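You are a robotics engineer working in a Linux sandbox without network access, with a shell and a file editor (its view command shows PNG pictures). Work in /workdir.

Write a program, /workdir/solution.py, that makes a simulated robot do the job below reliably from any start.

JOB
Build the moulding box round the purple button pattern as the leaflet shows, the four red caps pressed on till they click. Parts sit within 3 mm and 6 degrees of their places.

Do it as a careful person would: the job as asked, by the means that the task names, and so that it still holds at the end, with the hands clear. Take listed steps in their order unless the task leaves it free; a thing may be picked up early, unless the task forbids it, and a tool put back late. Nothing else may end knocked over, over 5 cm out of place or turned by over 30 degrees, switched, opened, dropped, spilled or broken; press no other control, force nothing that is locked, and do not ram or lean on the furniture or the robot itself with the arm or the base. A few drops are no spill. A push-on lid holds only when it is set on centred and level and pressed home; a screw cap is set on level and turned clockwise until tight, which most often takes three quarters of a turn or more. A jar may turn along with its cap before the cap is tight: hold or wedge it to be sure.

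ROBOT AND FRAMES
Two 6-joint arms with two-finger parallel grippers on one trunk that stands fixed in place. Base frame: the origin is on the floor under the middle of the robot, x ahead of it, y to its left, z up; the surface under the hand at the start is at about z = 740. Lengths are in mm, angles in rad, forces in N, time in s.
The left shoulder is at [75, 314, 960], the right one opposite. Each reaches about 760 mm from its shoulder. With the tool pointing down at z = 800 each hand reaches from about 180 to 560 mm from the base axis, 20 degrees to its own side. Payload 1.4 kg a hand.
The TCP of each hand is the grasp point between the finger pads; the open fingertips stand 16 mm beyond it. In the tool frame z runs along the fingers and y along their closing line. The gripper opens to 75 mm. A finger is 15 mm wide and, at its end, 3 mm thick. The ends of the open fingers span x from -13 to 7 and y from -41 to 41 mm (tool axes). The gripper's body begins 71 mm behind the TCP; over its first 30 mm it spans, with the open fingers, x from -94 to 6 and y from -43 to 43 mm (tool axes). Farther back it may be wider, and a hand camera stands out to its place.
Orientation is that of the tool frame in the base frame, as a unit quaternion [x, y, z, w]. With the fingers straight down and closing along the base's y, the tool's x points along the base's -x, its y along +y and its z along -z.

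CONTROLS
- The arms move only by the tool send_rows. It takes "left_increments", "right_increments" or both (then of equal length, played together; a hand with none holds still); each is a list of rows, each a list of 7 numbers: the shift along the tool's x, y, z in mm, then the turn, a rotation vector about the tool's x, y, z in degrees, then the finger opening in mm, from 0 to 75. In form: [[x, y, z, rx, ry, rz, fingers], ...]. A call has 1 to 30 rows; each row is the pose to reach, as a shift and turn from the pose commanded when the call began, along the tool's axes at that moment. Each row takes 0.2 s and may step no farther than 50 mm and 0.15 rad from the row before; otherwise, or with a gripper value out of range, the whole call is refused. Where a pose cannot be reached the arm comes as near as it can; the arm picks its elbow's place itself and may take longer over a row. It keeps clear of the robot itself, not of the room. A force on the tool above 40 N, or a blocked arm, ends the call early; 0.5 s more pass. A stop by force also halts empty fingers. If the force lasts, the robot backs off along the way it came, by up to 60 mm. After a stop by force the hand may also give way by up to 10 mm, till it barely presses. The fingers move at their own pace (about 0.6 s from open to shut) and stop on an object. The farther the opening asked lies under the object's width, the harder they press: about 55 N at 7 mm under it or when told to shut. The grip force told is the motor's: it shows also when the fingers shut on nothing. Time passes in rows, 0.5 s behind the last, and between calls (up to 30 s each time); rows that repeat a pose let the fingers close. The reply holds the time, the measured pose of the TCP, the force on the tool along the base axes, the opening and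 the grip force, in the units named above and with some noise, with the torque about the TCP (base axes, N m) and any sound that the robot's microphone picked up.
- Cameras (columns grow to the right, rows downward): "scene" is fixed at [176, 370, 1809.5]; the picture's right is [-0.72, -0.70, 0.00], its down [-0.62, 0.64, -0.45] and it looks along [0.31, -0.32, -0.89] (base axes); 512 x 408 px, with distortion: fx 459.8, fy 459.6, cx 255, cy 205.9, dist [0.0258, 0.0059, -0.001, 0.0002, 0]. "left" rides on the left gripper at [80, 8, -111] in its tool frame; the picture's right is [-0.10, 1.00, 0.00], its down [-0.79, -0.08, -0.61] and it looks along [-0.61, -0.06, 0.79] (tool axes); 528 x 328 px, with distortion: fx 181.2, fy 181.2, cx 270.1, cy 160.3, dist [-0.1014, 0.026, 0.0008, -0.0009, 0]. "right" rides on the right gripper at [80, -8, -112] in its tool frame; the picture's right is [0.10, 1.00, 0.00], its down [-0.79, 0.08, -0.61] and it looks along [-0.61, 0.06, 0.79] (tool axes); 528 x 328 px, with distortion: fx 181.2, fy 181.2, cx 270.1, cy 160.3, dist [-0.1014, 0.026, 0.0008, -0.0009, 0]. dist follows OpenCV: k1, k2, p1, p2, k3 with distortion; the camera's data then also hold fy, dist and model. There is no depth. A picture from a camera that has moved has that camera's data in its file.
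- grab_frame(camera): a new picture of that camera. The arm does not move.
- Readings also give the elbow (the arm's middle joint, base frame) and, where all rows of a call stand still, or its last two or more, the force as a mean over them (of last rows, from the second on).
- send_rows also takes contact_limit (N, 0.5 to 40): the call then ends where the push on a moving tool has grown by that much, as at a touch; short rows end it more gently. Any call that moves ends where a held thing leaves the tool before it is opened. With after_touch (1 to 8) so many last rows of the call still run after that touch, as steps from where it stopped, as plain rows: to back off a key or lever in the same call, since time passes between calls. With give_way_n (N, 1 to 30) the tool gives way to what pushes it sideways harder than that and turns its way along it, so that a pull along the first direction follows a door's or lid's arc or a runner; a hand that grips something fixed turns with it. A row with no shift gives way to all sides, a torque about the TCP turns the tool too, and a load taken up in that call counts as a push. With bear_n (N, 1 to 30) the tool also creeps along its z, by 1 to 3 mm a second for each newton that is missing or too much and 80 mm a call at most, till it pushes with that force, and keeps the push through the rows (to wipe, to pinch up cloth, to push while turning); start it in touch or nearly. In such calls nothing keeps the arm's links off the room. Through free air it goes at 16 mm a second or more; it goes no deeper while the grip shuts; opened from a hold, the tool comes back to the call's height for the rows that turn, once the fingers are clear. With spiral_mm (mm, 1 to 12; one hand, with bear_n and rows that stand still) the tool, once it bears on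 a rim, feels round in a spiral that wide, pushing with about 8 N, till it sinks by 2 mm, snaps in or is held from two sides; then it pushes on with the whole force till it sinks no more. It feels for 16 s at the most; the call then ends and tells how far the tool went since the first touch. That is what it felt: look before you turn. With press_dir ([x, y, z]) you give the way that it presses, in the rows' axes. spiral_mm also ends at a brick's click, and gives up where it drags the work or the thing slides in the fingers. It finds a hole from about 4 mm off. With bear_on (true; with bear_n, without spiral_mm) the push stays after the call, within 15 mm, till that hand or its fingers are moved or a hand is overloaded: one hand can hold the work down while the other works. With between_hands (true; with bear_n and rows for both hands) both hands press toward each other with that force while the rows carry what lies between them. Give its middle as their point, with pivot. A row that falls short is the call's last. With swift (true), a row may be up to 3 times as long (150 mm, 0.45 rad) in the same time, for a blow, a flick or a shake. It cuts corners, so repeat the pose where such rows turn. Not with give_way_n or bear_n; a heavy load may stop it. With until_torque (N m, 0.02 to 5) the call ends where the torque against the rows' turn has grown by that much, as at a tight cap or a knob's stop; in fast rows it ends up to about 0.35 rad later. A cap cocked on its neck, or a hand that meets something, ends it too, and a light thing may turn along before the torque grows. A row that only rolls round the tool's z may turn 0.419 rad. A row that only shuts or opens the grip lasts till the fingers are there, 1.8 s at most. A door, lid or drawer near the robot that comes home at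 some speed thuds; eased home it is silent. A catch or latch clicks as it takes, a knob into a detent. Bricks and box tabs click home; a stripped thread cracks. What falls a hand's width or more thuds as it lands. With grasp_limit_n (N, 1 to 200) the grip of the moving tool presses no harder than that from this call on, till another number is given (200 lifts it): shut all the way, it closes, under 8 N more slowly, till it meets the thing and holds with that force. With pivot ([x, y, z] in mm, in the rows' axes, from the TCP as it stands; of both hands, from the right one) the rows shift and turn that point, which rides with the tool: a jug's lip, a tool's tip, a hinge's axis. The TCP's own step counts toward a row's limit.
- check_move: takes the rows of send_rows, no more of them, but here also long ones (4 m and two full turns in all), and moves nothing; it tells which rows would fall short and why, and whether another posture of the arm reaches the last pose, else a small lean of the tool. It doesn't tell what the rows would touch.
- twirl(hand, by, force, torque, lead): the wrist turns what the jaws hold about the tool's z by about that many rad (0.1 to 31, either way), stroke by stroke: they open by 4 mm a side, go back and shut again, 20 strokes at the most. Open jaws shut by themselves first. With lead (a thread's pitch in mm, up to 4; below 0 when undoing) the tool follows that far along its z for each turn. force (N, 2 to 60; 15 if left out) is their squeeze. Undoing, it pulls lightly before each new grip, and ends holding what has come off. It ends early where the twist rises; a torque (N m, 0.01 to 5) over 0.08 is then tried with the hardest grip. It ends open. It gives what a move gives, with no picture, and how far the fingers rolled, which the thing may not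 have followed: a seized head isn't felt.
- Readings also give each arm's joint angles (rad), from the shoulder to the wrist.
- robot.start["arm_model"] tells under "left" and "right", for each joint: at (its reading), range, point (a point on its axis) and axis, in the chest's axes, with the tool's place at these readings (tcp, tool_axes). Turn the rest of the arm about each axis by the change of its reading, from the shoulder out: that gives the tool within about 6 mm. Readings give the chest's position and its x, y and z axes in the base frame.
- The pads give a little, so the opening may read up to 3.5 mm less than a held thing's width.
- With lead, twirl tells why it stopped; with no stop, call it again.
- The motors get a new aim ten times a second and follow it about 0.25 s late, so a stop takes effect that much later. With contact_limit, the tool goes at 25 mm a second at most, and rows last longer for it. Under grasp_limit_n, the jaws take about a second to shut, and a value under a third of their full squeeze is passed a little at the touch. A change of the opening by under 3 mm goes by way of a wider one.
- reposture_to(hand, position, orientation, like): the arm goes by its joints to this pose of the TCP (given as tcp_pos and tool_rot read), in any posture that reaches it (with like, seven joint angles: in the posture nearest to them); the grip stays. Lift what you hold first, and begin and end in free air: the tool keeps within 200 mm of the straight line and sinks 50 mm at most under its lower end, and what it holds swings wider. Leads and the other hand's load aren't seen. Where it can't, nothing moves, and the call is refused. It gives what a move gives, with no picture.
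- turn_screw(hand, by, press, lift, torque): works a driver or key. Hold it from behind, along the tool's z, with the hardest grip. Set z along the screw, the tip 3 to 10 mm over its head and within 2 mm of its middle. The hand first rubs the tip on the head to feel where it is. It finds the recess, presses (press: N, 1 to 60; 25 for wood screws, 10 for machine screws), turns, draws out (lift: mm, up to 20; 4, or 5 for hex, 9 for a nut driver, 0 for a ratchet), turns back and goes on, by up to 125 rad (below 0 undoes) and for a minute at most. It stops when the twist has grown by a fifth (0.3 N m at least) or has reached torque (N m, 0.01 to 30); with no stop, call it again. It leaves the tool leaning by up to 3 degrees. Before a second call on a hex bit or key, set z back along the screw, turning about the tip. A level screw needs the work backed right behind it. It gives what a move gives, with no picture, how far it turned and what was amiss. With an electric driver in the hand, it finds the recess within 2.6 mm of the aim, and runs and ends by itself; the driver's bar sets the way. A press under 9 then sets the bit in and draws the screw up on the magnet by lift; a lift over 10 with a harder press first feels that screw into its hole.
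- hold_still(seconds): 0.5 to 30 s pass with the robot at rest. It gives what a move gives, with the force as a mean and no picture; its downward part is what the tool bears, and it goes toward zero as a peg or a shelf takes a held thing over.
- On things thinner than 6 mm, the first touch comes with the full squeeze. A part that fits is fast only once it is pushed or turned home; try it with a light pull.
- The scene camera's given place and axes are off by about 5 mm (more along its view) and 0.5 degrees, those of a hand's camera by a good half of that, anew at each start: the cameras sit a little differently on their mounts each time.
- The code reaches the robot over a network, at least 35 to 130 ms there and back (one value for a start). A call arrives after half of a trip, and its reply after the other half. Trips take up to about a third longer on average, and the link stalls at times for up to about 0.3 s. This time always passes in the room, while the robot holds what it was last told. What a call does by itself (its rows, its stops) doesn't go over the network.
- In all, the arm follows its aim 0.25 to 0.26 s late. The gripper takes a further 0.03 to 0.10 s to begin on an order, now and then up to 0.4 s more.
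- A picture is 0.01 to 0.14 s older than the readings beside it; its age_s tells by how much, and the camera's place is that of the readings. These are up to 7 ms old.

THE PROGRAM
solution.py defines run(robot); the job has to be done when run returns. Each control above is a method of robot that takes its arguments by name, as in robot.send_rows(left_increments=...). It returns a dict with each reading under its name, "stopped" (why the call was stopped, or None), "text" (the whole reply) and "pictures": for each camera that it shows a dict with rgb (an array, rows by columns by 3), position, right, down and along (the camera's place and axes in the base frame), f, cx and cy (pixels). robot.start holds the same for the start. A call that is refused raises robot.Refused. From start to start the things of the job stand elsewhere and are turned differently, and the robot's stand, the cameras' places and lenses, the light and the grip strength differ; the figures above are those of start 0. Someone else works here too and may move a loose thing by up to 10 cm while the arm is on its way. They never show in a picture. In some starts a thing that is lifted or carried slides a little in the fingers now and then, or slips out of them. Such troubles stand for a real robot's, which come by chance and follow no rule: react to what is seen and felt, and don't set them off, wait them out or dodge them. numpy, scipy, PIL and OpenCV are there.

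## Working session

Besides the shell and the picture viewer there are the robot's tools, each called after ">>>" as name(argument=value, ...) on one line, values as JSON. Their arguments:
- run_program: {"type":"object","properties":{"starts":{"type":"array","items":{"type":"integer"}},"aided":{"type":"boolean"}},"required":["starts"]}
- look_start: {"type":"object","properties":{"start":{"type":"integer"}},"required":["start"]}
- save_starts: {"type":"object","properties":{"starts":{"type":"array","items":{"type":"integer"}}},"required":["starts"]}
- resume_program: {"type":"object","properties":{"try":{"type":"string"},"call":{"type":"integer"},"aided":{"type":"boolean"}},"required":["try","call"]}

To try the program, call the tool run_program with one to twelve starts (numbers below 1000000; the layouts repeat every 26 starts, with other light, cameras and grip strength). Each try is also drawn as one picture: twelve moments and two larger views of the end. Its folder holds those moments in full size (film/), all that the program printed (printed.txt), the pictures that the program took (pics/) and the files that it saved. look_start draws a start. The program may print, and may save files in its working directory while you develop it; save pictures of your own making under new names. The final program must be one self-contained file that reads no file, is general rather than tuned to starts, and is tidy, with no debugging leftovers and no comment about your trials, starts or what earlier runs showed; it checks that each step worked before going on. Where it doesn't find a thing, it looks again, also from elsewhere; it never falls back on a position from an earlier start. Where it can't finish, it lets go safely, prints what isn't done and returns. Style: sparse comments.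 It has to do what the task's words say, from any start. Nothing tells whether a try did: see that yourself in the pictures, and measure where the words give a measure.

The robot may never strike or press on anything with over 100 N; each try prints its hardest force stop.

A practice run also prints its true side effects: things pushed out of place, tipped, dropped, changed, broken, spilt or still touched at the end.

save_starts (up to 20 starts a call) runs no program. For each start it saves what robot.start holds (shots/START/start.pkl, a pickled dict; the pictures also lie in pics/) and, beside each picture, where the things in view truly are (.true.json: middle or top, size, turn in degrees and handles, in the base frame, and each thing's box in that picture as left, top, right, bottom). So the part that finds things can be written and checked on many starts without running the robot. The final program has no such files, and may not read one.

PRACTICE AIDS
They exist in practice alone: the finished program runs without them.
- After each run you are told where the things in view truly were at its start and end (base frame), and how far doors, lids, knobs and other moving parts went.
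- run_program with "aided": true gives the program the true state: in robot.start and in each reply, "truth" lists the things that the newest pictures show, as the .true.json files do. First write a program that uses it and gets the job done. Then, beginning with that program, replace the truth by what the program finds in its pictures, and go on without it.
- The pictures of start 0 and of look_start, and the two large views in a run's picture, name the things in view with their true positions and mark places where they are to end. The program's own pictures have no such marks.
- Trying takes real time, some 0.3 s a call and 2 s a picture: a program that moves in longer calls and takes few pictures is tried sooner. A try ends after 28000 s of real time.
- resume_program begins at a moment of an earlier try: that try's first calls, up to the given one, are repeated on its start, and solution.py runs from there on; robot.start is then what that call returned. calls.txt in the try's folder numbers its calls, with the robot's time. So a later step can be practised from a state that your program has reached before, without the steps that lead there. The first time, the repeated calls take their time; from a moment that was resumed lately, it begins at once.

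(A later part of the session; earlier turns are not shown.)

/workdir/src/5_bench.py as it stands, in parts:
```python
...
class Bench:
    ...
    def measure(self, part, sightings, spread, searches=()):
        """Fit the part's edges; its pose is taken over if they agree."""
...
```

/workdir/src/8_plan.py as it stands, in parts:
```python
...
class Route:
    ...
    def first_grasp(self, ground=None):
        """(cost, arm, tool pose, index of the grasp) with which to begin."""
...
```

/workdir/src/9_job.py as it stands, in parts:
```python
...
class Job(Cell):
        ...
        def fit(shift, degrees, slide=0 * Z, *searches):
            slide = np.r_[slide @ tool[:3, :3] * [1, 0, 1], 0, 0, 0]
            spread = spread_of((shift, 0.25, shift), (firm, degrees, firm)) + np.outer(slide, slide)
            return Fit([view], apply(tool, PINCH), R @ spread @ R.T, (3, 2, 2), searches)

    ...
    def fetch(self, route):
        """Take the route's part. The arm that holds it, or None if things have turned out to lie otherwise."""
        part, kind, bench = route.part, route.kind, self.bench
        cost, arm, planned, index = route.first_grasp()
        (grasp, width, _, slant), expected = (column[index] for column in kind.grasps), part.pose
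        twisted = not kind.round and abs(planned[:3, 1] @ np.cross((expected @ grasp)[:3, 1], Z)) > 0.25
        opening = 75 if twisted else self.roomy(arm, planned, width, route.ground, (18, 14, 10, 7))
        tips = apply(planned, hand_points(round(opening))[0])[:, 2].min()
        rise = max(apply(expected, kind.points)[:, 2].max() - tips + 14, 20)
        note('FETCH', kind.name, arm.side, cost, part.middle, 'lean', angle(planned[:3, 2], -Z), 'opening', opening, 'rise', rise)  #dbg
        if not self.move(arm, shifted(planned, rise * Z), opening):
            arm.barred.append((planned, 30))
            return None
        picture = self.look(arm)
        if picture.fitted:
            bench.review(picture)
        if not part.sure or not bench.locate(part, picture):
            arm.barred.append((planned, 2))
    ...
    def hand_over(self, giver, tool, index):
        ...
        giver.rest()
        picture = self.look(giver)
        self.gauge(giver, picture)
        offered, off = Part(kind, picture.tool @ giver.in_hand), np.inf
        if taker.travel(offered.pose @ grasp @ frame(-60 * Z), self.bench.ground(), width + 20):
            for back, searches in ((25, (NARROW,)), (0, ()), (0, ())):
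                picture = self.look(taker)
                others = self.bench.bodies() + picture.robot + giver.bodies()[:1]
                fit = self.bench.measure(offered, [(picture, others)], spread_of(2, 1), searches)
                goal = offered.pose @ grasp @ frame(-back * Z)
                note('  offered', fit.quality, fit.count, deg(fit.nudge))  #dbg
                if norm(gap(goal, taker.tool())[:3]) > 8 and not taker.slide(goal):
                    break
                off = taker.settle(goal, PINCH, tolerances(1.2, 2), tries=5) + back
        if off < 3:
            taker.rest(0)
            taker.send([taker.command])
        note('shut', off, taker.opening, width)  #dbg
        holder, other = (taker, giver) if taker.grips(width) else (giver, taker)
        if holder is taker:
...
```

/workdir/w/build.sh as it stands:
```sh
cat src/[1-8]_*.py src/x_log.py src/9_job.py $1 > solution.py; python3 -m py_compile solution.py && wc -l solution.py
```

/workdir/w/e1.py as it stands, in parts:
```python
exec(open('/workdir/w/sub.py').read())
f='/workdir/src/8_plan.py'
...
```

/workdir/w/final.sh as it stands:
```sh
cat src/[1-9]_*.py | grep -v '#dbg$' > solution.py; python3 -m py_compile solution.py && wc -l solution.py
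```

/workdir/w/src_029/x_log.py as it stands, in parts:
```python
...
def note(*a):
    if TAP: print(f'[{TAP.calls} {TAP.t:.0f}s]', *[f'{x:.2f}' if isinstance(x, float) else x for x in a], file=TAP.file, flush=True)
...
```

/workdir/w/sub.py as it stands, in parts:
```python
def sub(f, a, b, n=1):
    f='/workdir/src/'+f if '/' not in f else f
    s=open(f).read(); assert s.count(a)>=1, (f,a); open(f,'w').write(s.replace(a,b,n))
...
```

```bash
cd /workdir; cat src/6_arm.py
```

```text
# ---------------------------------------------------------------- the arms

FLEX = np.array([0, 1.1, 1.1, 7, 7, 7]) / 1000
LAGS = np.array([[-7, -9, -19, -21, -17, -15], [7, 14, 13, 21, 17, 15]]) / 1000
GIVE = 1 / np.array([80, 80, 80, 10, 10, 10]) + FLEX
LINK = Shape([box((-50, 50), (-55, 55), (-45, 300), "finger", marked=False)])
WRIST = Shape([box((-110, 10), (-50, 50), (-290, -170), "finger", marked=False)] + HAND_CAMERA)


class Calibration:
    """Kalman filter for where an arm's camera truly is at given joint readings."""

    def __init__(self, kin, stand, lens):
        self.kin, self.stand, self.lens = kin, stand, lens
        self.offset, self.sag, self.local = np.zeros(6), FLEX.copy(), np.zeros(6)
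        self.play = np.array([-3, -2, -0.5, -1, -2, -1]) / 1000
        self.drift = spread_of(0.5, 0.1).diagonal()
        joints = np.r_[[10, 15, 20, 45, 25, 40], FLEX * 300, [0.8] * 6] / 1000
        self.spread = np.diag(np.r_[spread_of(10, 0.8).diagonal(), spread_of(3, 0.3).diagonal(), joints ** 2, self.drift])
        self.seen_at = np.zeros(6)

    @property
    def usual(self):
        """The joints' errors under a usual load."""
        return self.offset + self.sag * [0, 7.5, 4.2, 0.4, 0, 0]

    def memory(self, q):
        return math.exp(-norm(q - self.seen_at) ** 2 / 0.3 ** 2)

    def angles(self, q, way):
        return q + self.offset + self.sag * self.kin.loads(q) + self.play * way

    def camera(self, q, way):
        return nudged(self.stand @ self.kin.pose(self.angles(q, way)) @ self.lens, self.local * self.memory(q))

    def expect(self, q, way):
        """The camera's pose with its covariance, as the prior for a new picture."""
        keep = self.memory(q)
        self.local, self.seen_at = self.local * keep, q
        self.spread[-6:] *= keep
        self.spread[:, -6:] *= keep
        self.spread[-6:, -6:] += np.diag(self.drift) * (1.04 - keep ** 2)
        self.spread[:6, :6] += spread_of((0.08, 0.08, 0), (0, 0, 0.005))
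        pose = self.camera(q, way)
        T, points, axes = self.kin.chain(self.angles(q, way))
        T, points, axes = self.stand @ T, apply(self.stand, points), axes @ self.stand[:3, :3].T
        J = np.vstack([np.cross(axes, pose[:3, 3] - points).T, axes.T])
        rigid = [np.block([[np.eye(3), skew(at - pose[:3, 3])], [np.zeros((3, 3)), np.eye(3)]])
                 for at in (points[0], T[:3, 3])]
        self.design = np.hstack([rigid[0], rigid[1] @ twice(T[:3, :3]), J, J * self.kin.loads(q), J * way, np.eye(6)])
        return pose, self.design @ self.spread @ self.design.T

    def update(self, nudge, spread):
        prior = self.design @ self.spread @ self.design.T
        gain = np.linalg.solve(prior, self.design @ self.spread).T
        self.spread -= gain @ (prior - spread) @ gain.T
        stand, lens, offset, sag, play, local = (gain @ nudge).reshape(6, 6)
        self.stand = pivoted(apply(self.stand, self.kin.base), stand) @ self.stand
        self.lens = pivoted(np.zeros(3), lens) @ self.lens
        self.offset, self.sag = self.offset + offset, self.sag + sag
        self.play, self.local = self.play + play, self.local + local


class Trouble(Exception):
    pass


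class Dropped(Exception):
    pass


class Arm:
    """One arm, moved joint by joint with its friction allowed for. Poses are true ones, in the base's frame."""

    def __init__(self, robot, side):
        self.robot, self.side, self.reply = robot, side, robot.start
        self.kin = Kinematics(robot.start["arm_model"][side], robot.start["chest position"])
        self.q = self.kin.joints_of(robot.start, side)
        self.command, self.synced, self.way = self.q.copy(), False, np.zeros(6)
        self.kicks = np.array([[-3, -5, -1, -15, -10, -6], [3, 5, 1, 15, 10, 6]]) / 1000
        self.width, self.snapped, self.barred = 75.0, False, []
        self.read_mount = inverse(self.kin.pose(self.q)) @ Picture(robot.start["pictures"][side]).read
        self.mount, self.mount_spread = self.read_mount.copy(), spread_of(3, 0.3)
        self.calibration = Calibration(self.kin, np.eye(4), self.read_mount.copy())
        self.balance = np.ones(3)
        self.held, self.in_hand, self.anchor, self.held_width = None, None, None, 0.0

    @property
    def opening(self):
        return self.reply[self.side + "_width"]

    def grips(self, width):
        return width - 4.5 < self.opening < width + 1.5

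    def tool(self, q=None):
        return self.calibration.camera(self.q if q is None else q, self.way) @ inverse(self.mount)

    def rough_joints(self, poses, least_bend=0.0):
        c = self.calibration
        return self.kin.solve(inverse(c.stand) @ poses @ self.mount @ inverse(c.lens), least_bend) - c.usual

    def joints(self, pose):
        """The readings at which the tool has this pose, or comes nearest to it."""
        q, c = self.rough_joints(pose, 0.2), self.calibration
        for _ in range(2):
            error = gap(self.tool(q), c.stand @ self.kin.pose(q + c.usual) @ c.lens @ inverse(self.mount))
            q = self.rough_joints(nudged(pose, -error), 0.2)
        return np.clip(q, self.kin.low + 0.05, self.kin.high - 0.05)

    def bodies(self, links=False):
        """The hand as its own camera sees it, or the whole arm."""
        tool = self.tool()
        bodies = [Body(hand_shape(round(2 * self.opening)), tool)]
        if self.held:
            bodies.append(Body(self.held.kind.shape, tool @ self.in_hand))
        if links:
            joints = apply(self.calibration.stand, self.kin.chain(self.q)[1])
            bodies += [Body(LINK, frame(a, swing(Z, b - a))) for a, b in zip(joints[1:3], joints[2:4])]
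            bodies.append(Body(WRIST, tool))
        return bodies

    def points(self, width=None):
        points = hand_points(round(max(self.opening, self.width) if width is None else width))[0]
        return np.vstack([points, apply(self.in_hand, self.held.kind.points)]) if self.held else points

    def lag(self, way, q=None):
        """How far the command must lead joints that go up (1) or down (-1), or hold still (0)."""
        load = self.kin.loads(self.q if q is None else q)[1]
        band = LAGS + np.outer([-0.0033, 0.0018], np.eye(6)[1]) * load
        return band.mean(0) + way * (band[1] - band[0]) / 2

    def take(self, reply):
        before, self.reply, self.q = self.q, reply, self.kin.joints_of(reply, self.side)
        self.way = np.clip(self.way + (self.q - before) / 0.003, -1, 1)
        self.listen(reply)

    def listen(self, reply):
        self.snapped |= any(line.startswith("heard") and "snap" in line for line in reply["text"].splitlines())
        return reply

    def repose(self, q):
        """Go to a posture by its absolute pose; unlike plain rows, this leaves the commanded pose exactly known."""
        T = self.kin.pose(q)
        try:
            self.take(self.robot.reposture_to(hand=self.side, position=T[:3, 3].tolist(), like=np.insert(q, 2, 0).tolist(),
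                                              orientation=Rotation.from_matrix(T[:3, :3]).as_quat().tolist()))
        except self.robot.Refused:
            return
        self.command, self.synced = (self.q.copy(), False) if self.reply["stopped"] else (q, True)

    def send(self, commands, width=None, gently=False):
        """Play joint commands as rows. False if the robot cut them short."""
        self.width = self.width if width is None else float(np.clip(width, 0, 75))
        rows, done = [], True
        for a, b in zip([self.command, *commands], commands):
            step = gap(self.kin.pose(b), self.kin.pose(a))
            count = max(math.ceil(max(norm(step[:3]) / 44, norm(step[3:]) / 0.13)), 1)
            rows += list(np.linspace(a, b, count + 1)[1:])
        while rows and done:
            start, batch, rows = inverse(self.kin.pose(self.command)), rows[:30], rows[30:]
            steps = [start @ self.kin.pose(q) for q in batch]
            increments = [[*T[:3, 3].tolist(), *np.degrees(rotvec(T[:3, :3])).tolist(), self.width] for T in steps]
            self.take(self.robot.send_rows(**{self.side + "_increments": increments}, **({"give_way_n": 30} if gently else {})))
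            done = not self.reply["stopped"] and "out of reach" not in self.reply["text"]
            self.command, self.synced = (batch[-1], self.synced) if done else (self.q.copy(), False)
        if not done:
            self.repose(self.q + self.lag(0))
        if self.held and self.opening < 2:
            raise Dropped
        return done

    def follow(self, path, width=None, gently=False, rest=False):
        """Move along joint angles, each command leading by the friction of the way that its joint goes."""
        at, way, commands = self.q.copy(), np.zeros(6), []
        for q in path:
            step = q - at
            moving = (np.abs(step) > 0.003) | (step * way > 0)
            at, way = np.where(moving, q, at), np.where(moving, np.sign(step), way)
            commands.append(at + self.lag(way, at))
        done = self.send(commands + commands[-1:] + [at + self.lag(0, at)] * rest, width, gently)
        self.way = np.where(way != 0, way, self.way)
        return done

    def rest(self, width=None):
        """Take the drive out of the joints, so that nothing springs when the fingers open or shut."""
        self.send([self.q + self.lag(0)], gently=True)
        if width is not None:
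            self.send([self.command], width)

    def kick(self, change):
        """Move joints by a few milliradians with short pulses past their friction."""
        q, wanted = self.q, np.abs(change) > 0.0008
        row, gain = (change > 0).astype(int), np.array([0.9, 0.8, 0.8, 0.55, 0.45, 0.5])
        pulse = np.where(wanted, q + self.lag(np.sign(change)) + self.kicks[row, range(6)] + change / gain, q + self.lag(0))
        lead = [np.r_[pulse[:3], (q + self.lag(0))[3:]]] * int(wanted[:3].any())
        self.send(lead + [pulse, q + change + self.lag(0)], gently=True)
        short = np.clip((change - (self.q - q)) / gain, -0.006, 0.006)
        self.kicks[row, range(6)] += 0.25 * short * (wanted & (np.abs(change) < 0.012))
        note('kick', change * 1000, (self.q - q) * 1000)  #dbg

    def slopes(self, point):
        """How a point on the tool shifts, and the tool turns, with each joint."""
        stand = self.calibration.stand
        _, points, axes = self.kin.chain(self.calibration.angles(self.q, self.way))
        axes = axes @ stand[:3, :3].T
        return np.vstack([np.cross(axes, apply(self.tool(), point) - apply(stand, points)).T, axes.T])

    def errors(self, goal, point, tolerance, above=None):
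        """How far the tool is from a pose in shares of the tolerance, and how each joint changes that.

        With above, the tool is to wait that much higher, where the shoulder alone can bring it to the pose.
        """
        J, error = self.slopes(point), gap(goal @ frame(point), self.tool() @ frame(point))
        scale = np.diag(1 / tolerance)
        if above is not None:
            arc = J[:, 1] / J[2, 1]
            error, scale = error + arc * above, scale @ (np.eye(6) - np.outer(arc - np.eye(6)[2], np.eye(6)[2]))
        return scale @ error, scale @ J

    def settle(self, goal, point, tolerance, above=None, tries=8):
        """Bring the tool within the tolerance of a pose, with the wrist alone where that will do.

        Returns what is left of the error, in shares of the tolerance.
        """
        history, zeal = [], np.ones(6)
        while True:
            error, J = self.errors(goal, point, tolerance, above)
            note('settle', error * tolerance * [1, 1, 1, 57, 57, 57])  #dbg
            history.append(np.abs(error).max())
            blocked = len(history) > 3 and min(history[-3:]) > max(0.85 * history[-4], 5)
            if history[-1] < 1 or len(history) > tries or blocked:
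                return history[-1]
            for joints in ([3, 4, 5], [2, 3, 4, 5], [1, 3, 4, 5], [0, 3, 4, 5], [1, 2, 3, 4, 5], range(6)):
                change, some = np.zeros(6), J[:, joints]
                change[joints] = np.linalg.solve(some.T @ some + np.eye(len(joints)) / 0.06 ** 2, some.T @ error)
                if np.abs(error - J @ change).max() < 0.7:
                    break
            before, step = self.q, change / zeal
            if np.abs(step).max() > 0.022:
                self.follow([self.q + step * share for share in (0.3, 0.55, 0.8, 1)], gently=True, rest=True)
            else:
                self.kick(step)
            overshoot = (self.q - before) / np.where(np.abs(change) > 0.008, change, np.inf)
            zeal *= np.where(overshoot > 1.5, np.minimum(overshoot, 2), 1)

    def plunge(self, point, depth):
        """Let a point on the tool down by the shoulder alone, so that the other joints keep their aim."""
        step = np.eye(6)[1] * -depth / self.slopes(point)[2, 1]
        self.follow([self.q + step * share for share in (0.3, 0.55, 0.8, 1)], gently=True)

    def wiggle(self, point, drive):
        """Bear down by the shoulder while the wrist shakes off its friction, so that a chamfer can guide the part."""
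        base = self.q + self.lag(np.eye(6)[1]) + np.eye(6)[1] * -drive / self.slopes(point)[2, 1]
        swing = np.array([0, 0, 0, 44, 35, 27]) / 1000
        signs = [(1, 1, 1), (-1, 1, -1), (-1, -1, 1), (1, -1, -1), (1, 1, -1), (1, -1, 1), (-1, -1, -1), (-1, 1, 1), (0, 0, 0)]
        self.send([base + swing * np.r_[0, 0, 0, s] for s in signs], gently=True)

    def lower(self, goal, beyond=0.0, pace=4.0):
        """Go straight down to a pose, and aim some millimetres beyond it."""
        heights = np.arange(-beyond, self.tool()[2, 3] - goal[2, 3] - pace / 2, pace)[::-1]
        return self.follow([self.joints(shifted(goal, h * Z)) for h in heights if h > -beyond] +
                           [self.joints(shifted(goal, -beyond * Z))], gently=True)

    def slide(self, goal):
        """Go to a nearby pose in a straight line."""
        start, step = self.tool(), gap(goal, self.tool())
        shares = np.linspace(0, 1, 2 + int(norm(step[:3]) / 7))[1:]
        return self.follow([self.joints(nudged(start, step * share)) for share in shares], gently=True)

    def press(self, point, forces):
        """Push down at a point on the tool with these forces in turn."""
        q, give = self.q, GIVE * (self.slopes(point)[2] / -1000)
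        push = [q + self.lag(np.sign(give) * np.minimum(np.abs(give) * force / 0.02, 1)) + give * force for force in forces]
        self.send(push + push[-1:])
        note('press', forces[-1], (self.q - q) * 1000, self.reply[self.side + '_contact_force'])  #dbg

    def column(self, pose, rise):
        """Joint angles from a pose straight up, in growing steps."""
        count = math.ceil(math.sqrt(rise / 1.6))
        return [self.joints(shifted(pose, rise * (k / count) ** 1.6 * Z)) for k in range(1, count + 1)]

    def travel(self, goal, ground, width=None):
        """Go straight up, across at a height that clears everything, and straight down."""
        ends, points = (self.tool(), goal), self.points()
        if width is not None:
            points = np.vstack([points, self.points(width)])
        floors = [apply(T, points)[:, 2].min() for T in ends]
        sweep = np.linalg.norm(apply(ends[0], points) - apply(ends[1], points), axis=1).max()
        options = []
        for level in np.arange(max(min(floors), 90) if sweep > 90 else min(floors), max(*floors, 220) + 13, 12):
            rises = [max(level - floor, 0) for floor in floors]
            a, b = (self.joints(shifted(T, rise * Z)) for T, rise in zip(ends, rises))
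            across = np.linspace(a, b, 2 + int(sweep / 20))
            room = ground.clearance(placed(np.array([self.tool(q) for q in across]), points)).min()
            options.append((-room + level / 100, rises, a, b))
            if room >= min(4 + sweep / 4, 22):
                options = options[-1:]
                break
        _, rises, a, b = min(options, key=lambda option: option[0])
        count = math.ceil(max(sweep / 32, np.abs(b - a).max() / 0.08, 1))
        across = [a + (b - a) * (1 - math.cos(math.pi * k / count)) / 2 for k in range(1, count + 1)]
        down = self.column(goal, rises[1])[::-1][1:] + [self.joints(goal)]
        up = self.column(ends[0], rises[0])
        if not self.synced:
            if up:
                self.follow(up)
            self.repose(a + self.lag(0))
            up = []
        arrived = self.follow(up + across + down, width)
        if arrived:
            self.repose(self.command)
        return arrived

    def shoot(self):
        picture = Picture(self.listen(self.robot.grab_frame(camera=self.side))["pictures"][self.side], self.balance)
        self.q = self.kin.refine(self.q, picture.read @ inverse(self.read_mount))
        return picture

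    def fit_fingers(self, picture, bodies):
        """Refine where the camera sits on the hand from the fingers' outline."""
        tool = self.tool()
        R, doubtful = twice(tool[:3, :3]), self.mount_spread[0, 0] > 1
        fingers, picture.robot = Body(picture.robot[0].shape, tool, True), []
        fit = Fit([(picture, [fingers], bodies)], tool[:3, 3], R @ self.mount_spread @ R.T, (4, 3, 2),
                  (NARROW,) * int(doubtful))
        if fit.quality > 0.6 and fit.count > 40:
            self.mount, self.mount_spread = inverse(fit.motion @ tool) @ picture.pose, R.T @ fit.spread @ R
        picture.robot = self.bodies()
```

```bash
cd /workdir; cat src/7_cell.py
```

```text
# ---------------------------------------------------------------- looking round

class Cell:
    """The robot at its bench."""

    SURVEY = {"left": [(-20, 40), (30, 245), (-150, 130), (-120, 310)],
              "right": [(-20, -40), (70, -290), (-150, -120), (-130, -330)]}

    def __init__(self, robot):
        self.robot, self.bench = robot, Bench()
        self.arms = [Arm(robot, side) for side in SIDES]
        self.scene_pose, self.scene_balance = None, np.ones(3)

    def other(self, arm):
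        return self.arms[arm is self.arms[0]]

    def home(self, arm):
        """A posture beside the bench, out of the other arm's and the scene camera's way."""
        sign = 1 if arm.side == "left" else -1
        return arm.kin.solve(frame((215, sign * 520, 975), tool_down(sign * 35)))

    def park(self, arm):
        if norm(arm.q - self.home(arm)) > 0.15:
            arm.travel(arm.tool(self.home(arm)), self.bench.ground())
        arm.synced = False  # a stop of the other arm would reset this one's command too

    def move(self, arm, pose, width=None):
        self.park(self.other(arm))
        return arm.travel(pose, self.bench.ground(), width)

    def overview(self):
        """A picture from the scene camera, fitted to the bench."""
        picture = Picture(self.robot.grab_frame(camera="scene")["pictures"]["scene"], self.scene_balance)
        if self.scene_pose is not None:
            picture.pose = self.scene_pose
            picture.robot = [body for arm in self.arms for body in arm.bodies(True)]
        return picture

    def orient(self):
        """Find the base in the scene camera's picture, else in the hands'."""
        for arm in self.arms:
            arm.follow(np.linspace(arm.q, self.home(arm), 10)[1:])
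            arm.repose(self.home(arm))
        scene = self.overview()
        for picture in itertools.chain([scene], map(self.glance, self.arms)):
            picture.pose = inverse(find_base(picture)) @ picture.read
            swivel = np.r_[np.cross(Z, picture.pose[:3, 3]), Z] * 0.05
            spread = spread_of((10, 10, 6), 0.5 if picture is scene else 4) + np.outer(swivel, swivel)
            fit = self.bench.register(picture, spread)
            if fit.quality > 0.45:
                picture.pose = inverse(fit.motion) @ picture.pose
                break
        else:
            raise Trouble("the base was not found")
        stand = picture.pose @ inverse(picture.read)
        for arm in self.arms:
            arm.calibration.stand = stand.copy()
        self.scene_pose = scene.pose = stand @ scene.read
        self.scene_balance = self.bench.white_balance(scene, self.scene_balance)

    def glance(self, arm):
        """A hand camera's picture of the bench from high up, before anything is known."""
        sign = 1 if arm.side == "left" else -1
        arm.follow(np.linspace(arm.q, arm.kin.solve(frame((400, sign * 190, 1030), tool_down(-sign * 15, 30))), 16)[1:])
        return arm.shoot()

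    def look(self, arm, touching=False):
        """A picture from the hand, fitted to the bench. With the hand free it also improves the arm's calibration."""
        picture = arm.shoot()
        picture.pose, spread = arm.calibration.expect(arm.q, arm.way)
        picture.robot = arm.bodies()
        at_base = over_base(arm.tool()[:3, 3], 5) and arm.tool()[2, 3] < 180
        fit = self.bench.register(picture, spread + touching * spread_of(1.2, 0.5), at_base)
        picture.fitted = fit.quality > 0.55 and fit.count > 30
        if not picture.fitted:
            note('  unfitted', fit.quality, fit.count)  #dbg
            fit = self.bench.register(picture, spread + spread_of(4, 1.5))
            picture.fitted = fit.quality > 0.65 and fit.count > 50
            arm.calibration.spread[-6:, -6:] += spread_of(4, 1.5) * (picture.fitted and not touching)
        if picture.fitted:
            correction = inverse(fit.motion)
            if not touching:
                arm.calibration.update(gap(correction @ picture.pose, picture.pose), fit.spread)
            picture.pose, picture.robot = correction @ picture.pose, [body.moved(correction) for body in picture.robot]
            arm.balance = self.bench.white_balance(picture, arm.balance)
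            picture.rebalance(arm.balance)
        picture.tool = picture.pose @ inverse(arm.mount)
        note('look', arm.side, 'q', fit.quality, fit.count, deg(fit.nudge), 'sd', deg(np.sqrt(fit.spread.diagonal()))); keep(picture, arm, self.bench)  #dbg
        return picture

    def vantage(self, arm, target, distance, part, unlike):
        """A pose from which the hand's camera sees the target past the fingers, and not as some earlier pictures did."""
        ground, shoulder = self.bench.ground(), apply(arm.calibration.stand, arm.kin.base)
        choices = np.array(list(itertools.product(range(-60, 61, 20), range(-10, 51, 10), (1, 1.25, 1.6))))
        sight = unit([-0.33, 0, 0.94])
        poses = np.array([frame(target, tool_down(heading(target - shoulder) + off, lean))
                          @ frame(-arm.mount[:3, 3] - sight * distance * far) for off, lean, far in choices])
        slack = arm.kin.slack(arm.rough_joints(poses))
        points = placed(poses, arm.points())
        room = ground.clearance(points).min(1)
        cost = np.abs(choices - [0, 10, 1]) @ [0.01, 0.02, 2] + np.maximum(0.3 - slack, 0) * 10 + (24 - room) / 4
        cost += 100 * ((slack < 0.12) | (room < 12) | (apply(inverse(arm.calibration.stand), points)[..., 0].min(1) < 120))
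        eyes = (poses @ arm.mount)[:, :3, 3]
        line = target + (eyes - target)[:, None] * np.linspace(0.05, 0.6, 40)[:, None]
        cost += 5 * (self.bench.ground(part).clearance(line).min(1) < 2)
        for picture in unlike:
            cost += 4 * np.maximum(unit(eyes - target) @ unit(picture.pose[:3, 3] - target) - 0.8, 0) / 0.2
        return poses[cost.argmin()] if cost.min() < 100 else None

    def view(self, arm, target, distance, part=None, width=None, unlike=()):
        """A fitted picture of a place, or None."""
        pose = self.vantage(arm, np.array(target, float), distance, part, unlike)
        if pose is None:
            return None
        self.move(arm, pose, width)
        picture = self.look(arm)
        return picture if picture.fitted else None

    def survey(self):
        """Calibrate both arms and find the loose parts."""
        pictures = []
        for arm in self.arms:
            for target, width in zip(self.SURVEY[arm.side], (75, 40, 8, 24)):
                picture = self.view(arm, (*target, 10), 300, width=width)
                if picture:
                    arm.fit_fingers(picture, self.bench.bodies())
                    pictures.append(picture)
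        self.park(self.arms[1])
        walls = self.bench.standing()
        self.bench.discover(pictures + [self.overview()])
        for wall in walls:
            self.bench.identify(wall, [wall.pose], pictures)

    def nearest_first(self, place):
        return sorted(self.arms, key=lambda arm: norm(apply(arm.calibration.stand, arm.kin.base) - place))

    def study(self, part):
        """Look closely at a part from two sides, to learn how it lies."""
        pictures, distance = [], 150 + part.kind.radius
        note('STUDY', part.kind.name, part.middle)  #dbg
        for arm, farther in itertools.product(self.nearest_first(part.middle), (0, 0, 70)):
            if len(pictures) < 2:
                pictures += filter(None, [self.view(arm, part.middle, distance + farther, part, 75, pictures)])
        if pictures:
            self.bench.reconsider(part, pictures)
        part.sure = part.pose is not None

    def views(self, place=None):
        """Pictures of a place, then of the whole bench from above and from ever nearer."""
        for arm in () if place is None else self.nearest_first(place):
            yield self.view(arm, np.r_[place[:2] + RNG.normal(size=2) * 8, 10], 200, width=75)
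        for arm in self.arms:
            self.park(arm)
        yield self.overview()
        for distance, arm in itertools.product((280, 220, 180), self.arms):
            for target in self.SURVEY[arm.side]:
                yield self.view(arm, np.r_[target + RNG.normal(size=2) * 40, 10], distance, width=75)

    def search(self, part, place=None):
        """Look for a missing part until it shows."""
        for picture in filter(None, self.views(place)):
            self.bench.discover([picture])
            if part.pose is not None:
                return
```

```bash
cd /workdir; grep -n "def wrap" -A3 src/1_geom.py; grep -ln "wrap(" w/*.py; python3 - <<'E'
exec(open('w/sub.py').read())
sub('src/9_job.py',"        cost, arm, planned, index = route.first_grasp()\n","        _, arm, planned, index = route.first_grasp()\n")
sub('src/9_job.py',"note('FETCH', kind.name, arm.side, cost,","note('FETCH', kind.name, arm.side, _,")
sub('src/9_job.py',"                fit = self.bench.measure(offered,","                self.bench.measure(offered,")
sub('src/9_job.py',"                note('  offered', fit.quality, fit.count, deg(fit.nudge))  #dbg\n","")
E
cat w/sub.py
```

```text
90:def wrap(degrees):
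91-    return (degrees + 180) % 360 - 180
92-
93-
def sub(f, a, b, n=1):
    f='/workdir/src/'+f if '/' not in f else f
    s=open(f).read(); assert s.count(a)>=1, (f,a); open(f,'w').write(s.replace(a,b,n))
def between(f, a, b, new):
    f='/workdir/src/'+f if '/' not in f else f
    s=open(f).read(); i=s.index(a); j=s.index(b,i) if b else len(s); open(f,'w').write(s[:i]+new+s[j:])
```

```bash
cd /workdir; sed -i '90,93d' src/1_geom.py; sed -n 84,94p src/1_geom.py; sh w/final.sh
```

```text
def angle(a, b):
    return math.degrees(math.acos(np.clip(unit(a) @ unit(b), -1, 1)))


def heading(v):
    return math.degrees(math.atan2(v[1], v[0]))


def swing(a, b):
2346 solution.py
```

>>> run_program(starts=[130,131,133,134,138,140,141,145,148,150])

```text
start 130: the program ran to its end; ended at 762 s after 540 calls; force stops 0; side effects: none; picture: runs/031_start130/film.png
truly, at the start (base frame, mm): purple button pattern middle [369.0, 282.0, 758.0], turned 179.0 degrees; green locating cone middle [517.0, 275.0, 759.0], turned -149.0 degrees; notched mould wall middle [545.0, 275.0, 773.0], turned -90.0 degrees; short mould wall middle [425.0, 275.0, 773.0], turned -90.0 degrees; green locating cone middle [322.0, 135.0, 759.0], turned -106.0 degrees; notched mould wall middle [605.0, 275.0, 773.0], turned -90.0 degrees; short mould wall middle [485.0, 275.0, 773.0], turned -90.0 degrees; grey sprue bridge middle [370.0, -242.0, 759.0], turned -23.0 degrees; yellow sprue pin middle [521.0, -179.0, 784.0], turned -17.0 degrees; red post cap middle [569.0, -320.0, 756.0], turned -137.0 degrees; red post cap middle [323.0, 30.0, 756.0], turned -59.0 degrees; red post cap middle [605.0, -122.0, 756.0], turned -31.0 degrees; red post cap middle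 [351.0, -27.0, 756.0], turned -139.0 degrees
truly, at the end (base frame, mm): purple button pattern middle [515.0, 30.0, 773.0], turned -90.0 degrees; green locating cone middle [515.0, -23.0, 779.0], turned 135.0 degrees; notched mould wall middle [567.0, 30.0, 793.0], turned -90.0 degrees; short mould wall middle [515.0, -38.0, 793.0], turned 0.0 degrees; notched mould wall middle [463.0, 30.0, 793.0], turned -90.0 degrees; short mould wall middle [516.0, 99.0, 793.0], turned 0.0 degrees; grey sprue bridge middle [514.0, 29.0, 815.0], turned -90.0 degrees; yellow sprue pin middle [514.0, 29.0, 816.0], turned -28.0 degrees; red post cap middle [567.0, -38.0, 824.0], turned -115.0 degrees; red post cap middle [567.0, 98.0, 824.0], turned -107.0 degrees; red post cap middle [463.0, -38.0, 824.0], turned 45.0 degrees; red post cap middle [463.0, 98.0, 824.0], turned -141.0 degrees
The moulding box is built.

start 131: the program ran to its end; ended at 760 s after 578 calls; force stops 0; side effects: none; picture: runs/031_start131/film.png
truly, at the start (base frame, mm): purple button pattern middle [439.0, 219.0, 758.0], turned -3.0 degrees; green locating cone middle [487.0, -52.0, 759.0], turned -178.0 degrees; notched mould wall middle [645.0, 325.0, 773.0], turned -90.0 degrees; short mould wall middle [525.0, 325.0, 773.0], turned -90.0 degrees; green locating cone middle [460.0, -266.0, 759.0], turned 65.0 degrees; notched mould wall middle [705.0, 325.0, 773.0], turned -90.0 degrees; short mould wall middle [585.0, 325.0, 773.0], turned -90.0 degrees; grey sprue bridge middle [660.0, -293.0, 756.0], turned -115.0 degrees; yellow sprue pin middle [473.0, 115.0, 784.0], turned -47.0 degrees; red post cap middle [423.0, -137.0, 756.0], turned -174.0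 degrees; red post cap middle [554.0, -78.0, 756.0], turned 75.0 degrees; red post cap middle [614.0, -186.0, 756.0], turned -90.0 degrees; red post cap middle [511.0, -279.0, 756.0], turned 93.0 degrees
truly, at the end (base frame, mm): purple button pattern middle [616.0, 79.0, 773.0], turned -90.0 degrees; notched mould wall middle [667.0, 79.0, 793.0], turned -90.0 degrees; short mould wall middle [615.0, 11.0, 793.0], turned -180.0 degrees; notched mould wall middle [563.0, 79.0, 793.0], turned -90.0 degrees; short mould wall middle [616.0, 147.0, 793.0], turned -180.0 degrees; grey sprue bridge middle [616.0, 79.0, 815.0], turned -90.0 degrees; yellow sprue pin middle [616.0, 78.0, 816.0], turned -123.0 degrees; red post cap middle [667.0, 147.0, 824.0], turned -85.0 degrees; red post cap middle [667.0, 11.0, 824.0], turned 88.0 degrees; red post cap middle [563.0, 11.0, 824.0], turned -86.0 degrees; red post cap middle [563.0, 147.0, 824.0], turned 50.0 degrees
The moulding box is built.

start 133: the program ran to its end; ended at 724 s after 538 calls; force stops 0; side effects: none; picture: runs/031_start133/film.png
truly, at the start (base frame, mm): purple button pattern middle [328.0, -49.0, 758.0], turned -4.0 degrees; green locating cone middle [381.0, 55.0, 759.0], turned 152.0 degrees; notched mould wall middle [545.0, 175.0, 773.0], turned -90.0 degrees; short mould wall middle [425.0, 175.0, 773.0], turned -90.0 degrees; green locating cone middle [606.0, -194.0, 759.0], turned 150.0 degrees; notched mould wall middle [605.0, 175.0, 773.0], turned -90.0 degrees; short mould wall middle [485.0, 175.0, 773.0], turned -90.0 degrees; grey sprue bridge middle [383.0, -427.0, 759.0], turned -114.0 degrees; yellow sprue pin middle [556.0, -327.0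, 784.0], turned 97.0 degrees; red post cap middle [472.0, -216.0, 756.0], turned 95.0 degrees; red post cap middle [387.0, -206.0, 756.0], turned -86.0 degrees; red post cap middle [486.0, -285.0, 756.0], turned 104.0 degrees; red post cap middle [621.0, -320.0, 756.0], turned 98.0 degrees; slotted mould base middle [515.0, -70.0, 786.0], turned -90.0 degrees; mould work board middle [580.0, -70.0, 757.0], turned -90.0 degrees
truly, at the end (base frame, mm): purple button pattern middle [515.0, -70.0, 773.0], turned -90.0 degrees; green locating cone middle [515.0, -16.0, 779.0], turned 112.0 degrees; notched mould wall middle [567.0, -70.0, 793.0], turned -90.0 degrees; short mould wall middle [515.0, -138.0, 793.0], turned -180.0 degrees; green locating cone middle [515.0, -123.0, 779.0], turned 169.0 degrees; notched mould wall middle [463.0, -70.0, 793.0], turned -90.0 degrees; short mould wall middle [515.0, -2.0, 793.0], turned 0.0 degrees; grey sprue bridge middle [515.0, -71.0, 816.0], turned -90.0 degrees; yellow sprue pin middle [516.0, -71.0, 816.0], turned 122.0 degrees; red post cap middle [567.0, -138.0, 824.0], turned 45.0 degrees; red post cap middle [567.0, -2.0, 824.0], turned -167.0 degrees; red post cap middle [463.0, -2.0, 824.0], turned -13.0 degrees; red post cap middle [463.0, -138.0, 824.0], turned -147.0 degrees
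The moulding box is built.

start 134: the program ran to its end; ended at 798 s after 588 calls; force stops 0; side effects: none; picture: runs/031_start134/film.png
truly, at the start (base frame, mm): purple button pattern middle [415.0, -20.0, 758.0], turned -90.0 degrees; green locating cone middle [691.0, 267.0, 759.0], turned -113.0 degrees; notched mould wall middle [595.0, 225.0, 773.0], turned -90.0 degrees; short mould wall middle [475.0, 225.0, 773.0], turned -90.0 degrees; green locating cone middle [423.0, -285.0, 759.0], turned -65.0 degrees; notched mould wall middle [655.0, 225.0, 773.0], turned -90.0 degrees; short mould wall middle [535.0, 225.0, 773.0], turned -90.0 degrees; grey sprue bridge middle [570.0, -308.0, 759.0], turned 111.0 degrees; yellow sprue pin middle [349.0, -53.0, 775.0], turned 153.0 degrees; red post cap middle [706.0, -289.0, 756.0], turned 170.0 degrees; red post cap middle [677.0, -369.0, 756.0], turned -56.0 degrees; red post cap middle [404.0, -198.0, 756.0], turned 138.0 degrees; red post cap middle [427.0, -143.0, 756.0], turned 140.0 degrees; slotted mould base middle [565.0, -20.0, 786.0], turned -90.0 degrees; mould work board middle [630.0, -20.0, 757.0], turned -90.0 degrees
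truly, at the end (base frame, mm): purple button pattern middle [564.0, -20.0, 773.0], turned -90.0 degrees; green locating cone middle [565.0, -74.0, 779.0], turned -146.0 degrees; notched mould wall middle [617.0, -20.0, 793.0], turned -90.0 degrees; short mould wall middle [565.0, -87.0, 793.0], turned 0.0 degrees; notched mould wall middle [513.0, -20.0, 793.0], turned -90.0 degrees; short mould wall middle [565.0, 49.0, 793.0], turned 0.0 degrees; grey sprue bridge middle [564.0, -20.0, 816.0], turned 90.0 degrees; yellow sprue pin middle [564.0, -20.0, 816.0], turned 59.0 degrees; red post cap middle [513.0, -88.0, 824.0], turned 173.0 degrees; red post cap middle [513.0, 48.0, 824.0], turned -61.0 degrees; red post cap middle [617.0, 48.0, 824.0], turned -177.0 degrees; red post cap middle [617.0, -88.0, 824.0], turned 36.0 degrees
The moulding box is built.

start 138: the program ran to its end; ended at 856 s after 606 calls; force stops 0; side effects: none; picture: runs/031_start138/film.png
truly, at the start (base frame, mm): purple button pattern middle [413.0, 187.0, 758.0], turned -105.0 degrees; green locating cone middle [406.0, 280.0, 759.0], turned -119.0 degrees; notched mould wall middle [595.0, 375.0, 773.0], turned -90.0 degrees; short mould wall middle [475.0, 375.0, 773.0], turned -90.0 degrees; notched mould wall middle [655.0, 375.0, 773.0], turned -90.0 degrees; short mould wall middle [535.0, 375.0, 773.0], turned -90.0 degrees; grey sprue bridge middle [611.0, -205.0, 756.0], turned 165.0 degrees; yellow sprue pin middle [483.0, -153.0, 784.0], turned 63.0 degrees; red post cap middle [440.0, -34.0, 756.0], turned -153.0 degrees; red post cap middle [452.0, -100.0, 756.0], turned 94.0 degrees; red post cap middle [526.0, -102.0, 756.0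], turned 149.0 degrees; red post cap middle [649.0, -16.0, 756.0], turned -99.0 degrees; slotted mould base middle [565.0, 130.0, 786.0], turned -90.0 degrees; mould work board middle [630.0, 130.0, 757.0], turned -90.0 degrees
truly, at the end (base frame, mm): purple button pattern middle [564.0, 130.0, 773.0], turned -90.0 degrees; green locating cone middle [565.0, 183.0, 779.0], turned 81.0 degrees; notched mould wall middle [616.0, 130.0, 793.0], turned -90.0 degrees; short mould wall middle [564.0, 198.0, 793.0], turned -180.0 degrees; green locating cone middle [565.0, 76.0, 779.0], turned -72.0 degrees; notched mould wall middle [513.0, 130.0, 793.0], turned -90.0 degrees; short mould wall middle [565.0, 62.0, 793.0], turned -180.0 degrees; grey sprue bridge middle [565.0, 130.0, 815.0], turned 90.0 degrees; yellow sprue pin middle [565.0, 129.0, 816.0], turned 93.0 degrees; red post cap middle [616.0, 198.0, 824.0], turned -50.0 degrees; red post cap middle [512.0, 198.0, 824.0], turned 45.0 degrees; red post cap middle [617.0, 62.0, 824.0], turned -172.0 degrees; red post cap middle [513.0, 62.0, 824.0], turned -38.0 degrees
The moulding box is built.

start 140: the program ran to its end; ended at 771 s after 540 calls; force stops 0; side effects: none; picture: runs/031_start140/film.png
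truly, at the start (base frame, mm): purple button pattern middle [336.0, 285.0, 758.0], turned -177.0 degrees; green locating cone middle [399.0, 84.0, 759.0], turned -99.0 degrees; notched mould wall middle [545.0, 375.0, 773.0], turned -90.0 degrees; short mould wall middle [425.0, 375.0, 773.0], turned -90.0 degrees; green locating cone middle [324.0, 207.0, 759.0], turned -88.0 degrees; notched mould wall middle [605.0, 375.0, 773.0], turned -90.0 degrees; short mould wall middle [485.0, 375.0, 773.0], turned -90.0 degrees; grey sprue bridge middle [629.0, -212.0, 759.0], turned 106.0 degrees; yellow sprue pin middle [362.0, -45.0, 784.0], turned -145.0 degrees; red post cap middle [306.0, 162.0, 752.0], turned -151.0 degrees; red post cap middle [308.0, 69.0, 753.0], turned -85.0 degrees; red post cap middle [498.0, -6.0, 756.0], turned -13.0 degrees; red post cap middle [466.0, -104.0, 756.0], turned -156.0 degrees; slotted mould base middle [515.0, 130.0, 786.0], turned -90.0 degrees; mould work board middle [580.0, 130.0, 757.0], turned -90.0 degrees
truly, at the end (base frame, mm): purple button pattern middle [515.0, 130.0, 773.0], turned -90.0 degrees; green locating cone middle [515.0, 76.0, 779.0], turned 126.0 degrees; notched mould wall middle [567.0, 130.0, 793.0], turned 90.0 degrees; short mould wall middle [514.0, 198.0, 793.0], turned -180.0 degrees; green locating cone middle [515.0, 183.0, 779.0], turned -1.0 degrees; notched mould wall middle [463.0, 130.0, 793.0], turned -90.0 degrees; short mould wall middle [515.0, 62.0, 793.0], turned -180.0 degrees; grey sprue bridge middle [513.0, 131.0, 816.0], turned 90.0 degrees; yellow sprue pin middle [513.0, 131.0, 815.0], turned 96.0 degrees; red post cap middle [463.0, 62.0, 824.0], turned -108.0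 degrees; red post cap middle [567.0, 198.0, 824.0], turned 60.0 degrees; red post cap middle [463.0, 198.0, 824.0], turned -135.0 degrees; red post cap middle [567.0, 62.0, 824.0], turned -133.0 degrees
The moulding box is built.

start 141: the program ran to its end; ended at 801 s after 623 calls; force stops 0; side effects: none; picture: runs/031_start141/film.png
truly, at the start (base frame, mm): purple button pattern middle [315.0, -20.0, 758.0], turned -90.0 degrees; green locating cone middle [253.0, -147.0, 750.0], turned -173.0 degrees; notched mould wall middle [495.0, 225.0, 773.0], turned -90.0 degrees; short mould wall middle [375.0, 225.0, 773.0], turned -90.0 degrees; green locating cone middle [456.0, -215.0, 759.0], turned -134.0 degrees; notched mould wall middle [555.0, 225.0, 773.0], turned -90.0 degrees; short mould wall middle [435.0, 225.0, 773.0], turned -90.0 degrees; grey sprue bridge middle [498.0, -340.0, 757.0], turned 6.0 degrees; yellow sprue pin middle [344.0, -384.0, 784.0], turned -14.0 degrees; red post cap middle [563.0, -188.0, 756.0], turned -64.0 degrees; red post cap middle [390.0, -369.0, 756.0], turned -171.0 degrees; red post cap middle [298.0, -158.0, 756.0], turned -75.0 degrees; red post cap middle [569.0, -329.0, 756.0], turned 80.0 degrees; slotted mould base middle [465.0, -20.0, 786.0], turned -90.0 degrees; mould work board middle [530.0, -20.0, 757.0], turned -90.0 degrees
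truly, at the end (base frame, mm): purple button pattern middle [465.0, -20.0, 773.0], turned -90.0 degrees; green locating cone middle [465.0, -74.0, 779.0], turned 53.0 degrees; notched mould wall middle [517.0, -20.0, 793.0], turned -90.0 degrees; short mould wall middle [465.0, -88.0, 793.0], turned 0.0 degrees; green locating cone middle [465.0, 34.0, 779.0], turned -161.0 degrees; notched mould wall middle [413.0, -19.0, 793.0], turned 90.0 degrees; short mould wall middle [465.0, 48.0, 793.0], turned 0.0 degrees; grey sprue bridge middle [464.0, -20.0, 816.0], turned 89.0 degrees; yellow sprue pin middle [465.0, -20.0, 815.0], turned 43.0 degrees; red post cap middle [413.0, -88.0, 824.0], turned 29.0 degrees; red post cap middle [517.0, -88.0, 824.0], turned 114.0 degrees; red post cap middle [517.0, 48.0, 824.0], turned -52.0 degrees; red post cap middle [413.0, 48.0, 824.0], turned 124.0 degrees
The moulding box is built.

start 145: the program ran to its end; ended at 797 s after 546 calls; force stops 0; side effects: none; picture: runs/031_start145/film.png
truly, at the start (base frame, mm): purple button pattern middle [286.0, 188.0, 758.0], turned -63.0 degrees; green locating cone middle [313.0, 39.0, 759.0], turned 147.0 degrees; notched mould wall middle [495.0, 275.0, 773.0], turned -90.0 degrees; short mould wall middle [375.0, 275.0, 773.0], turned -90.0 degrees; green locating cone middle [407.0, 165.0, 759.0], turned -157.0 degrees; notched mould wall middle [555.0, 275.0, 773.0], turned -90.0 degrees; short mould wall middle [435.0, 275.0, 773.0], turned -90.0 degrees; grey sprue bridge middle [295.0, -83.0, 759.0], turned 155.0 degrees; yellow sprue pin middle [520.0, -291.0, 784.0], turned -97.0 degrees; red post cap middle [413.0, -116.0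, 756.0], turned -172.0 degrees; red post cap middle [468.0, -286.0, 756.0], turned 177.0 degrees; red post cap middle [441.0, -234.0, 756.0], turned 18.0 degrees; red post cap middle [481.0, -346.0, 753.0], turned -22.0 degrees; slotted mould base middle [465.0, 30.0, 786.0], turned -90.0 degrees; mould work board middle [530.0, 30.0, 757.0], turned -90.0 degrees; mould leaflet middle [694.0, 30.0, 882.0], turned -90.0 degrees
truly, at the end (base frame, mm): purple button pattern middle [465.0, 30.0, 773.0], turned -90.0 degrees; notched mould wall middle [517.0, 30.0, 793.0], turned 90.0 degrees; short mould wall middle [465.0, -38.0, 793.0], turned -180.0 degrees; green locating cone middle [465.0, -23.0, 779.0], turned 114.0 degrees; short mould wall middle [465.0, 98.0, 793.0], turned -180.0 degrees; grey sprue bridge middle [464.0, 30.0, 815.0], turned -90.0 degrees; yellow sprue pin middle [464.0, 30.0, 816.0], turned -100.0 degrees; red post cap middle [517.0, 98.0, 824.0], turned 164.0 degrees; red post cap middle [413.0, 98.0, 824.0], turned -132.0 degrees; red post cap middle [413.0, -38.0, 824.0], turned -17.0 degrees; red post cap middle [517.0, -38.0, 824.0], turned 93.0 degrees
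The moulding box is built.

start 148: the program ran to its end; ended at 1417 s after 1115 calls; force stops 1, the hardest at 40 N; side effects: none; picture: runs/031_start148/film.png
truly, at the start (base frame, mm): purple button pattern middle [452.0, 155.0, 758.0], turned 18.0 degrees; green locating cone middle [512.0, 245.0, 759.0], turned -9.0 degrees; notched mould wall middle [645.0, 175.0, 773.0], turned -90.0 degrees; short mould wall middle [525.0, 175.0, 773.0], turned -90.0 degrees; green locating cone middle [504.0, -63.0, 759.0], turned -115.0 degrees; notched mould wall middle [705.0, 175.0, 773.0], turned -90.0 degrees; short mould wall middle [585.0, 175.0, 773.0], turned -90.0 degrees; grey sprue bridge middle [703.0, -460.0, 755.0], turned 21.0 degrees; yellow sprue pin middle [492.0, -310.0, 784.0], turned 57.0 degrees; red post cap middle [551.0, -378.0, 756.0], turned 6.0 degrees; red post cap middle [537.0, -212.0, 756.0], turned -167.0 degrees; red post cap middle [702.0, -318.0, 756.0], turned -40.0 degrees; red post cap middle [409.0, -245.0, 753.0], turned 8.0 degrees; slotted mould base middle [615.0, -70.0, 786.0], turned -90.0 degrees; mould work board middle [680.0, -70.0, 757.0], turned -90.0 degrees
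truly, at the end (base frame, mm): purple button pattern middle [615.0, -70.0, 773.0], turned -90.0 degrees; notched mould wall middle [667.0, -70.0, 793.0], turned -90.0 degrees; short mould wall middle [615.0, -137.0, 793.0], turned 180.0 degrees; notched mould wall middle [563.0, -70.0, 793.0], turned -90.0 degrees; short mould wall middle [615.0, -2.0, 793.0], turned 180.0 degrees; grey sprue bridge middle [615.0, -71.0, 815.0], turned 90.0 degrees; yellow sprue pin middle [615.0, -70.0, 816.0], turned 4.0 degrees; red post cap middle [667.0, -2.0, 824.0], turned -41.0 degrees; red post cap middle [667.0, -138.0, 824.0], turned 110.0 degrees; red post cap middle [563.0, -1.0, 824.0], turned -47.0 degrees; red post cap middle [563.0, -137.0, 824.0], turned -64.0 degrees
The moulding box is built.

start 150: the program ran to its end; ended at 719 s after 519 calls; force stops 0; side effects: none; picture: runs/031_start150/film.png
truly, at the start (base frame, mm): purple button pattern middle [346.0, 66.0, 758.0], turned -63.0 degrees; green locating cone middle [361.0, 295.0, 759.0], turned 103.0 degrees; notched mould wall middle [545.0, 225.0, 773.0], turned -90.0 degrees; short mould wall middle [425.0, 225.0, 773.0], turned -90.0 degrees; green locating cone middle [618.0, -252.0, 759.0], turned 124.0 degrees; notched mould wall middle [605.0, 225.0, 773.0], turned -90.0 degrees; short mould wall middle [485.0, 225.0, 773.0], turned -90.0 degrees; grey sprue bridge middle [633.0, -331.0, 759.0], turned 117.0 degrees; yellow sprue pin middle [466.0, -387.0, 784.0], turned 1.0 degrees; red post cap middle [591.0, -184.0, 756.0], turned 129.0 degrees; red post cap middle [305.0, -158.0, 752.0], turned -56.0 degrees; red post cap middle [306.0, -240.0, 752.0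], turned 59.0 degrees; red post cap middle [434.0, -153.0, 756.0], turned 10.0 degrees
truly, at the end (base frame, mm): purple button pattern middle [515.0, -20.0, 773.0], turned -90.0 degrees; notched mould wall middle [567.0, -20.0, 793.0], turned -90.0 degrees; short mould wall middle [515.0, -87.0, 793.0], turned 0.0 degrees; green locating cone middle [515.0, -73.0, 779.0], turned -167.0 degrees; notched mould wall middle [463.0, -20.0, 793.0], turned -90.0 degrees; short mould wall middle [515.0, 49.0, 793.0], turned 0.0 degrees; grey sprue bridge middle [513.0, -21.0, 815.0], turned 90.0 degrees; yellow sprue pin middle [514.0, -20.0, 815.0], turned -20.0 degrees; red post cap middle [463.0, -88.0, 824.0], turned -177.0 degrees; red post cap middle [567.0, 49.0, 824.0], turned 86.0 degrees; red post cap middle [463.0, 48.0, 824.0], turned 95.0 degrees; red post cap middle [567.0, -87.0, 824.0], turned -105.0 degrees
The moulding box is built.
```

```bash
cd /workdir; cp -r src w/src_031; cp solution.py w/solution_031.py; ls runs/031_start148 runs/031_start148/film; head -5 runs/031_start148/calls.txt; grep -n -i "stop" runs/031_start148/calls.txt | head
```

```text
runs/031_start148:
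calls.txt
film
film.png
pics
printed.txt
solution.py

runs/031_start148/film:
00_0s.png
01_44s.png
02_101s.png
03_154s.png
04_239s.png
05_358s.png
06_501s.png
07_646s.png
08_796s.png
09_934s.png
10_1152s.png
11_1417s.png
1 2.6 s send_rows
2 3.4 s reposture_to
3 7.7 s send_rows
4 8.5 s reposture_to
5 8.5 s grab_frame
```

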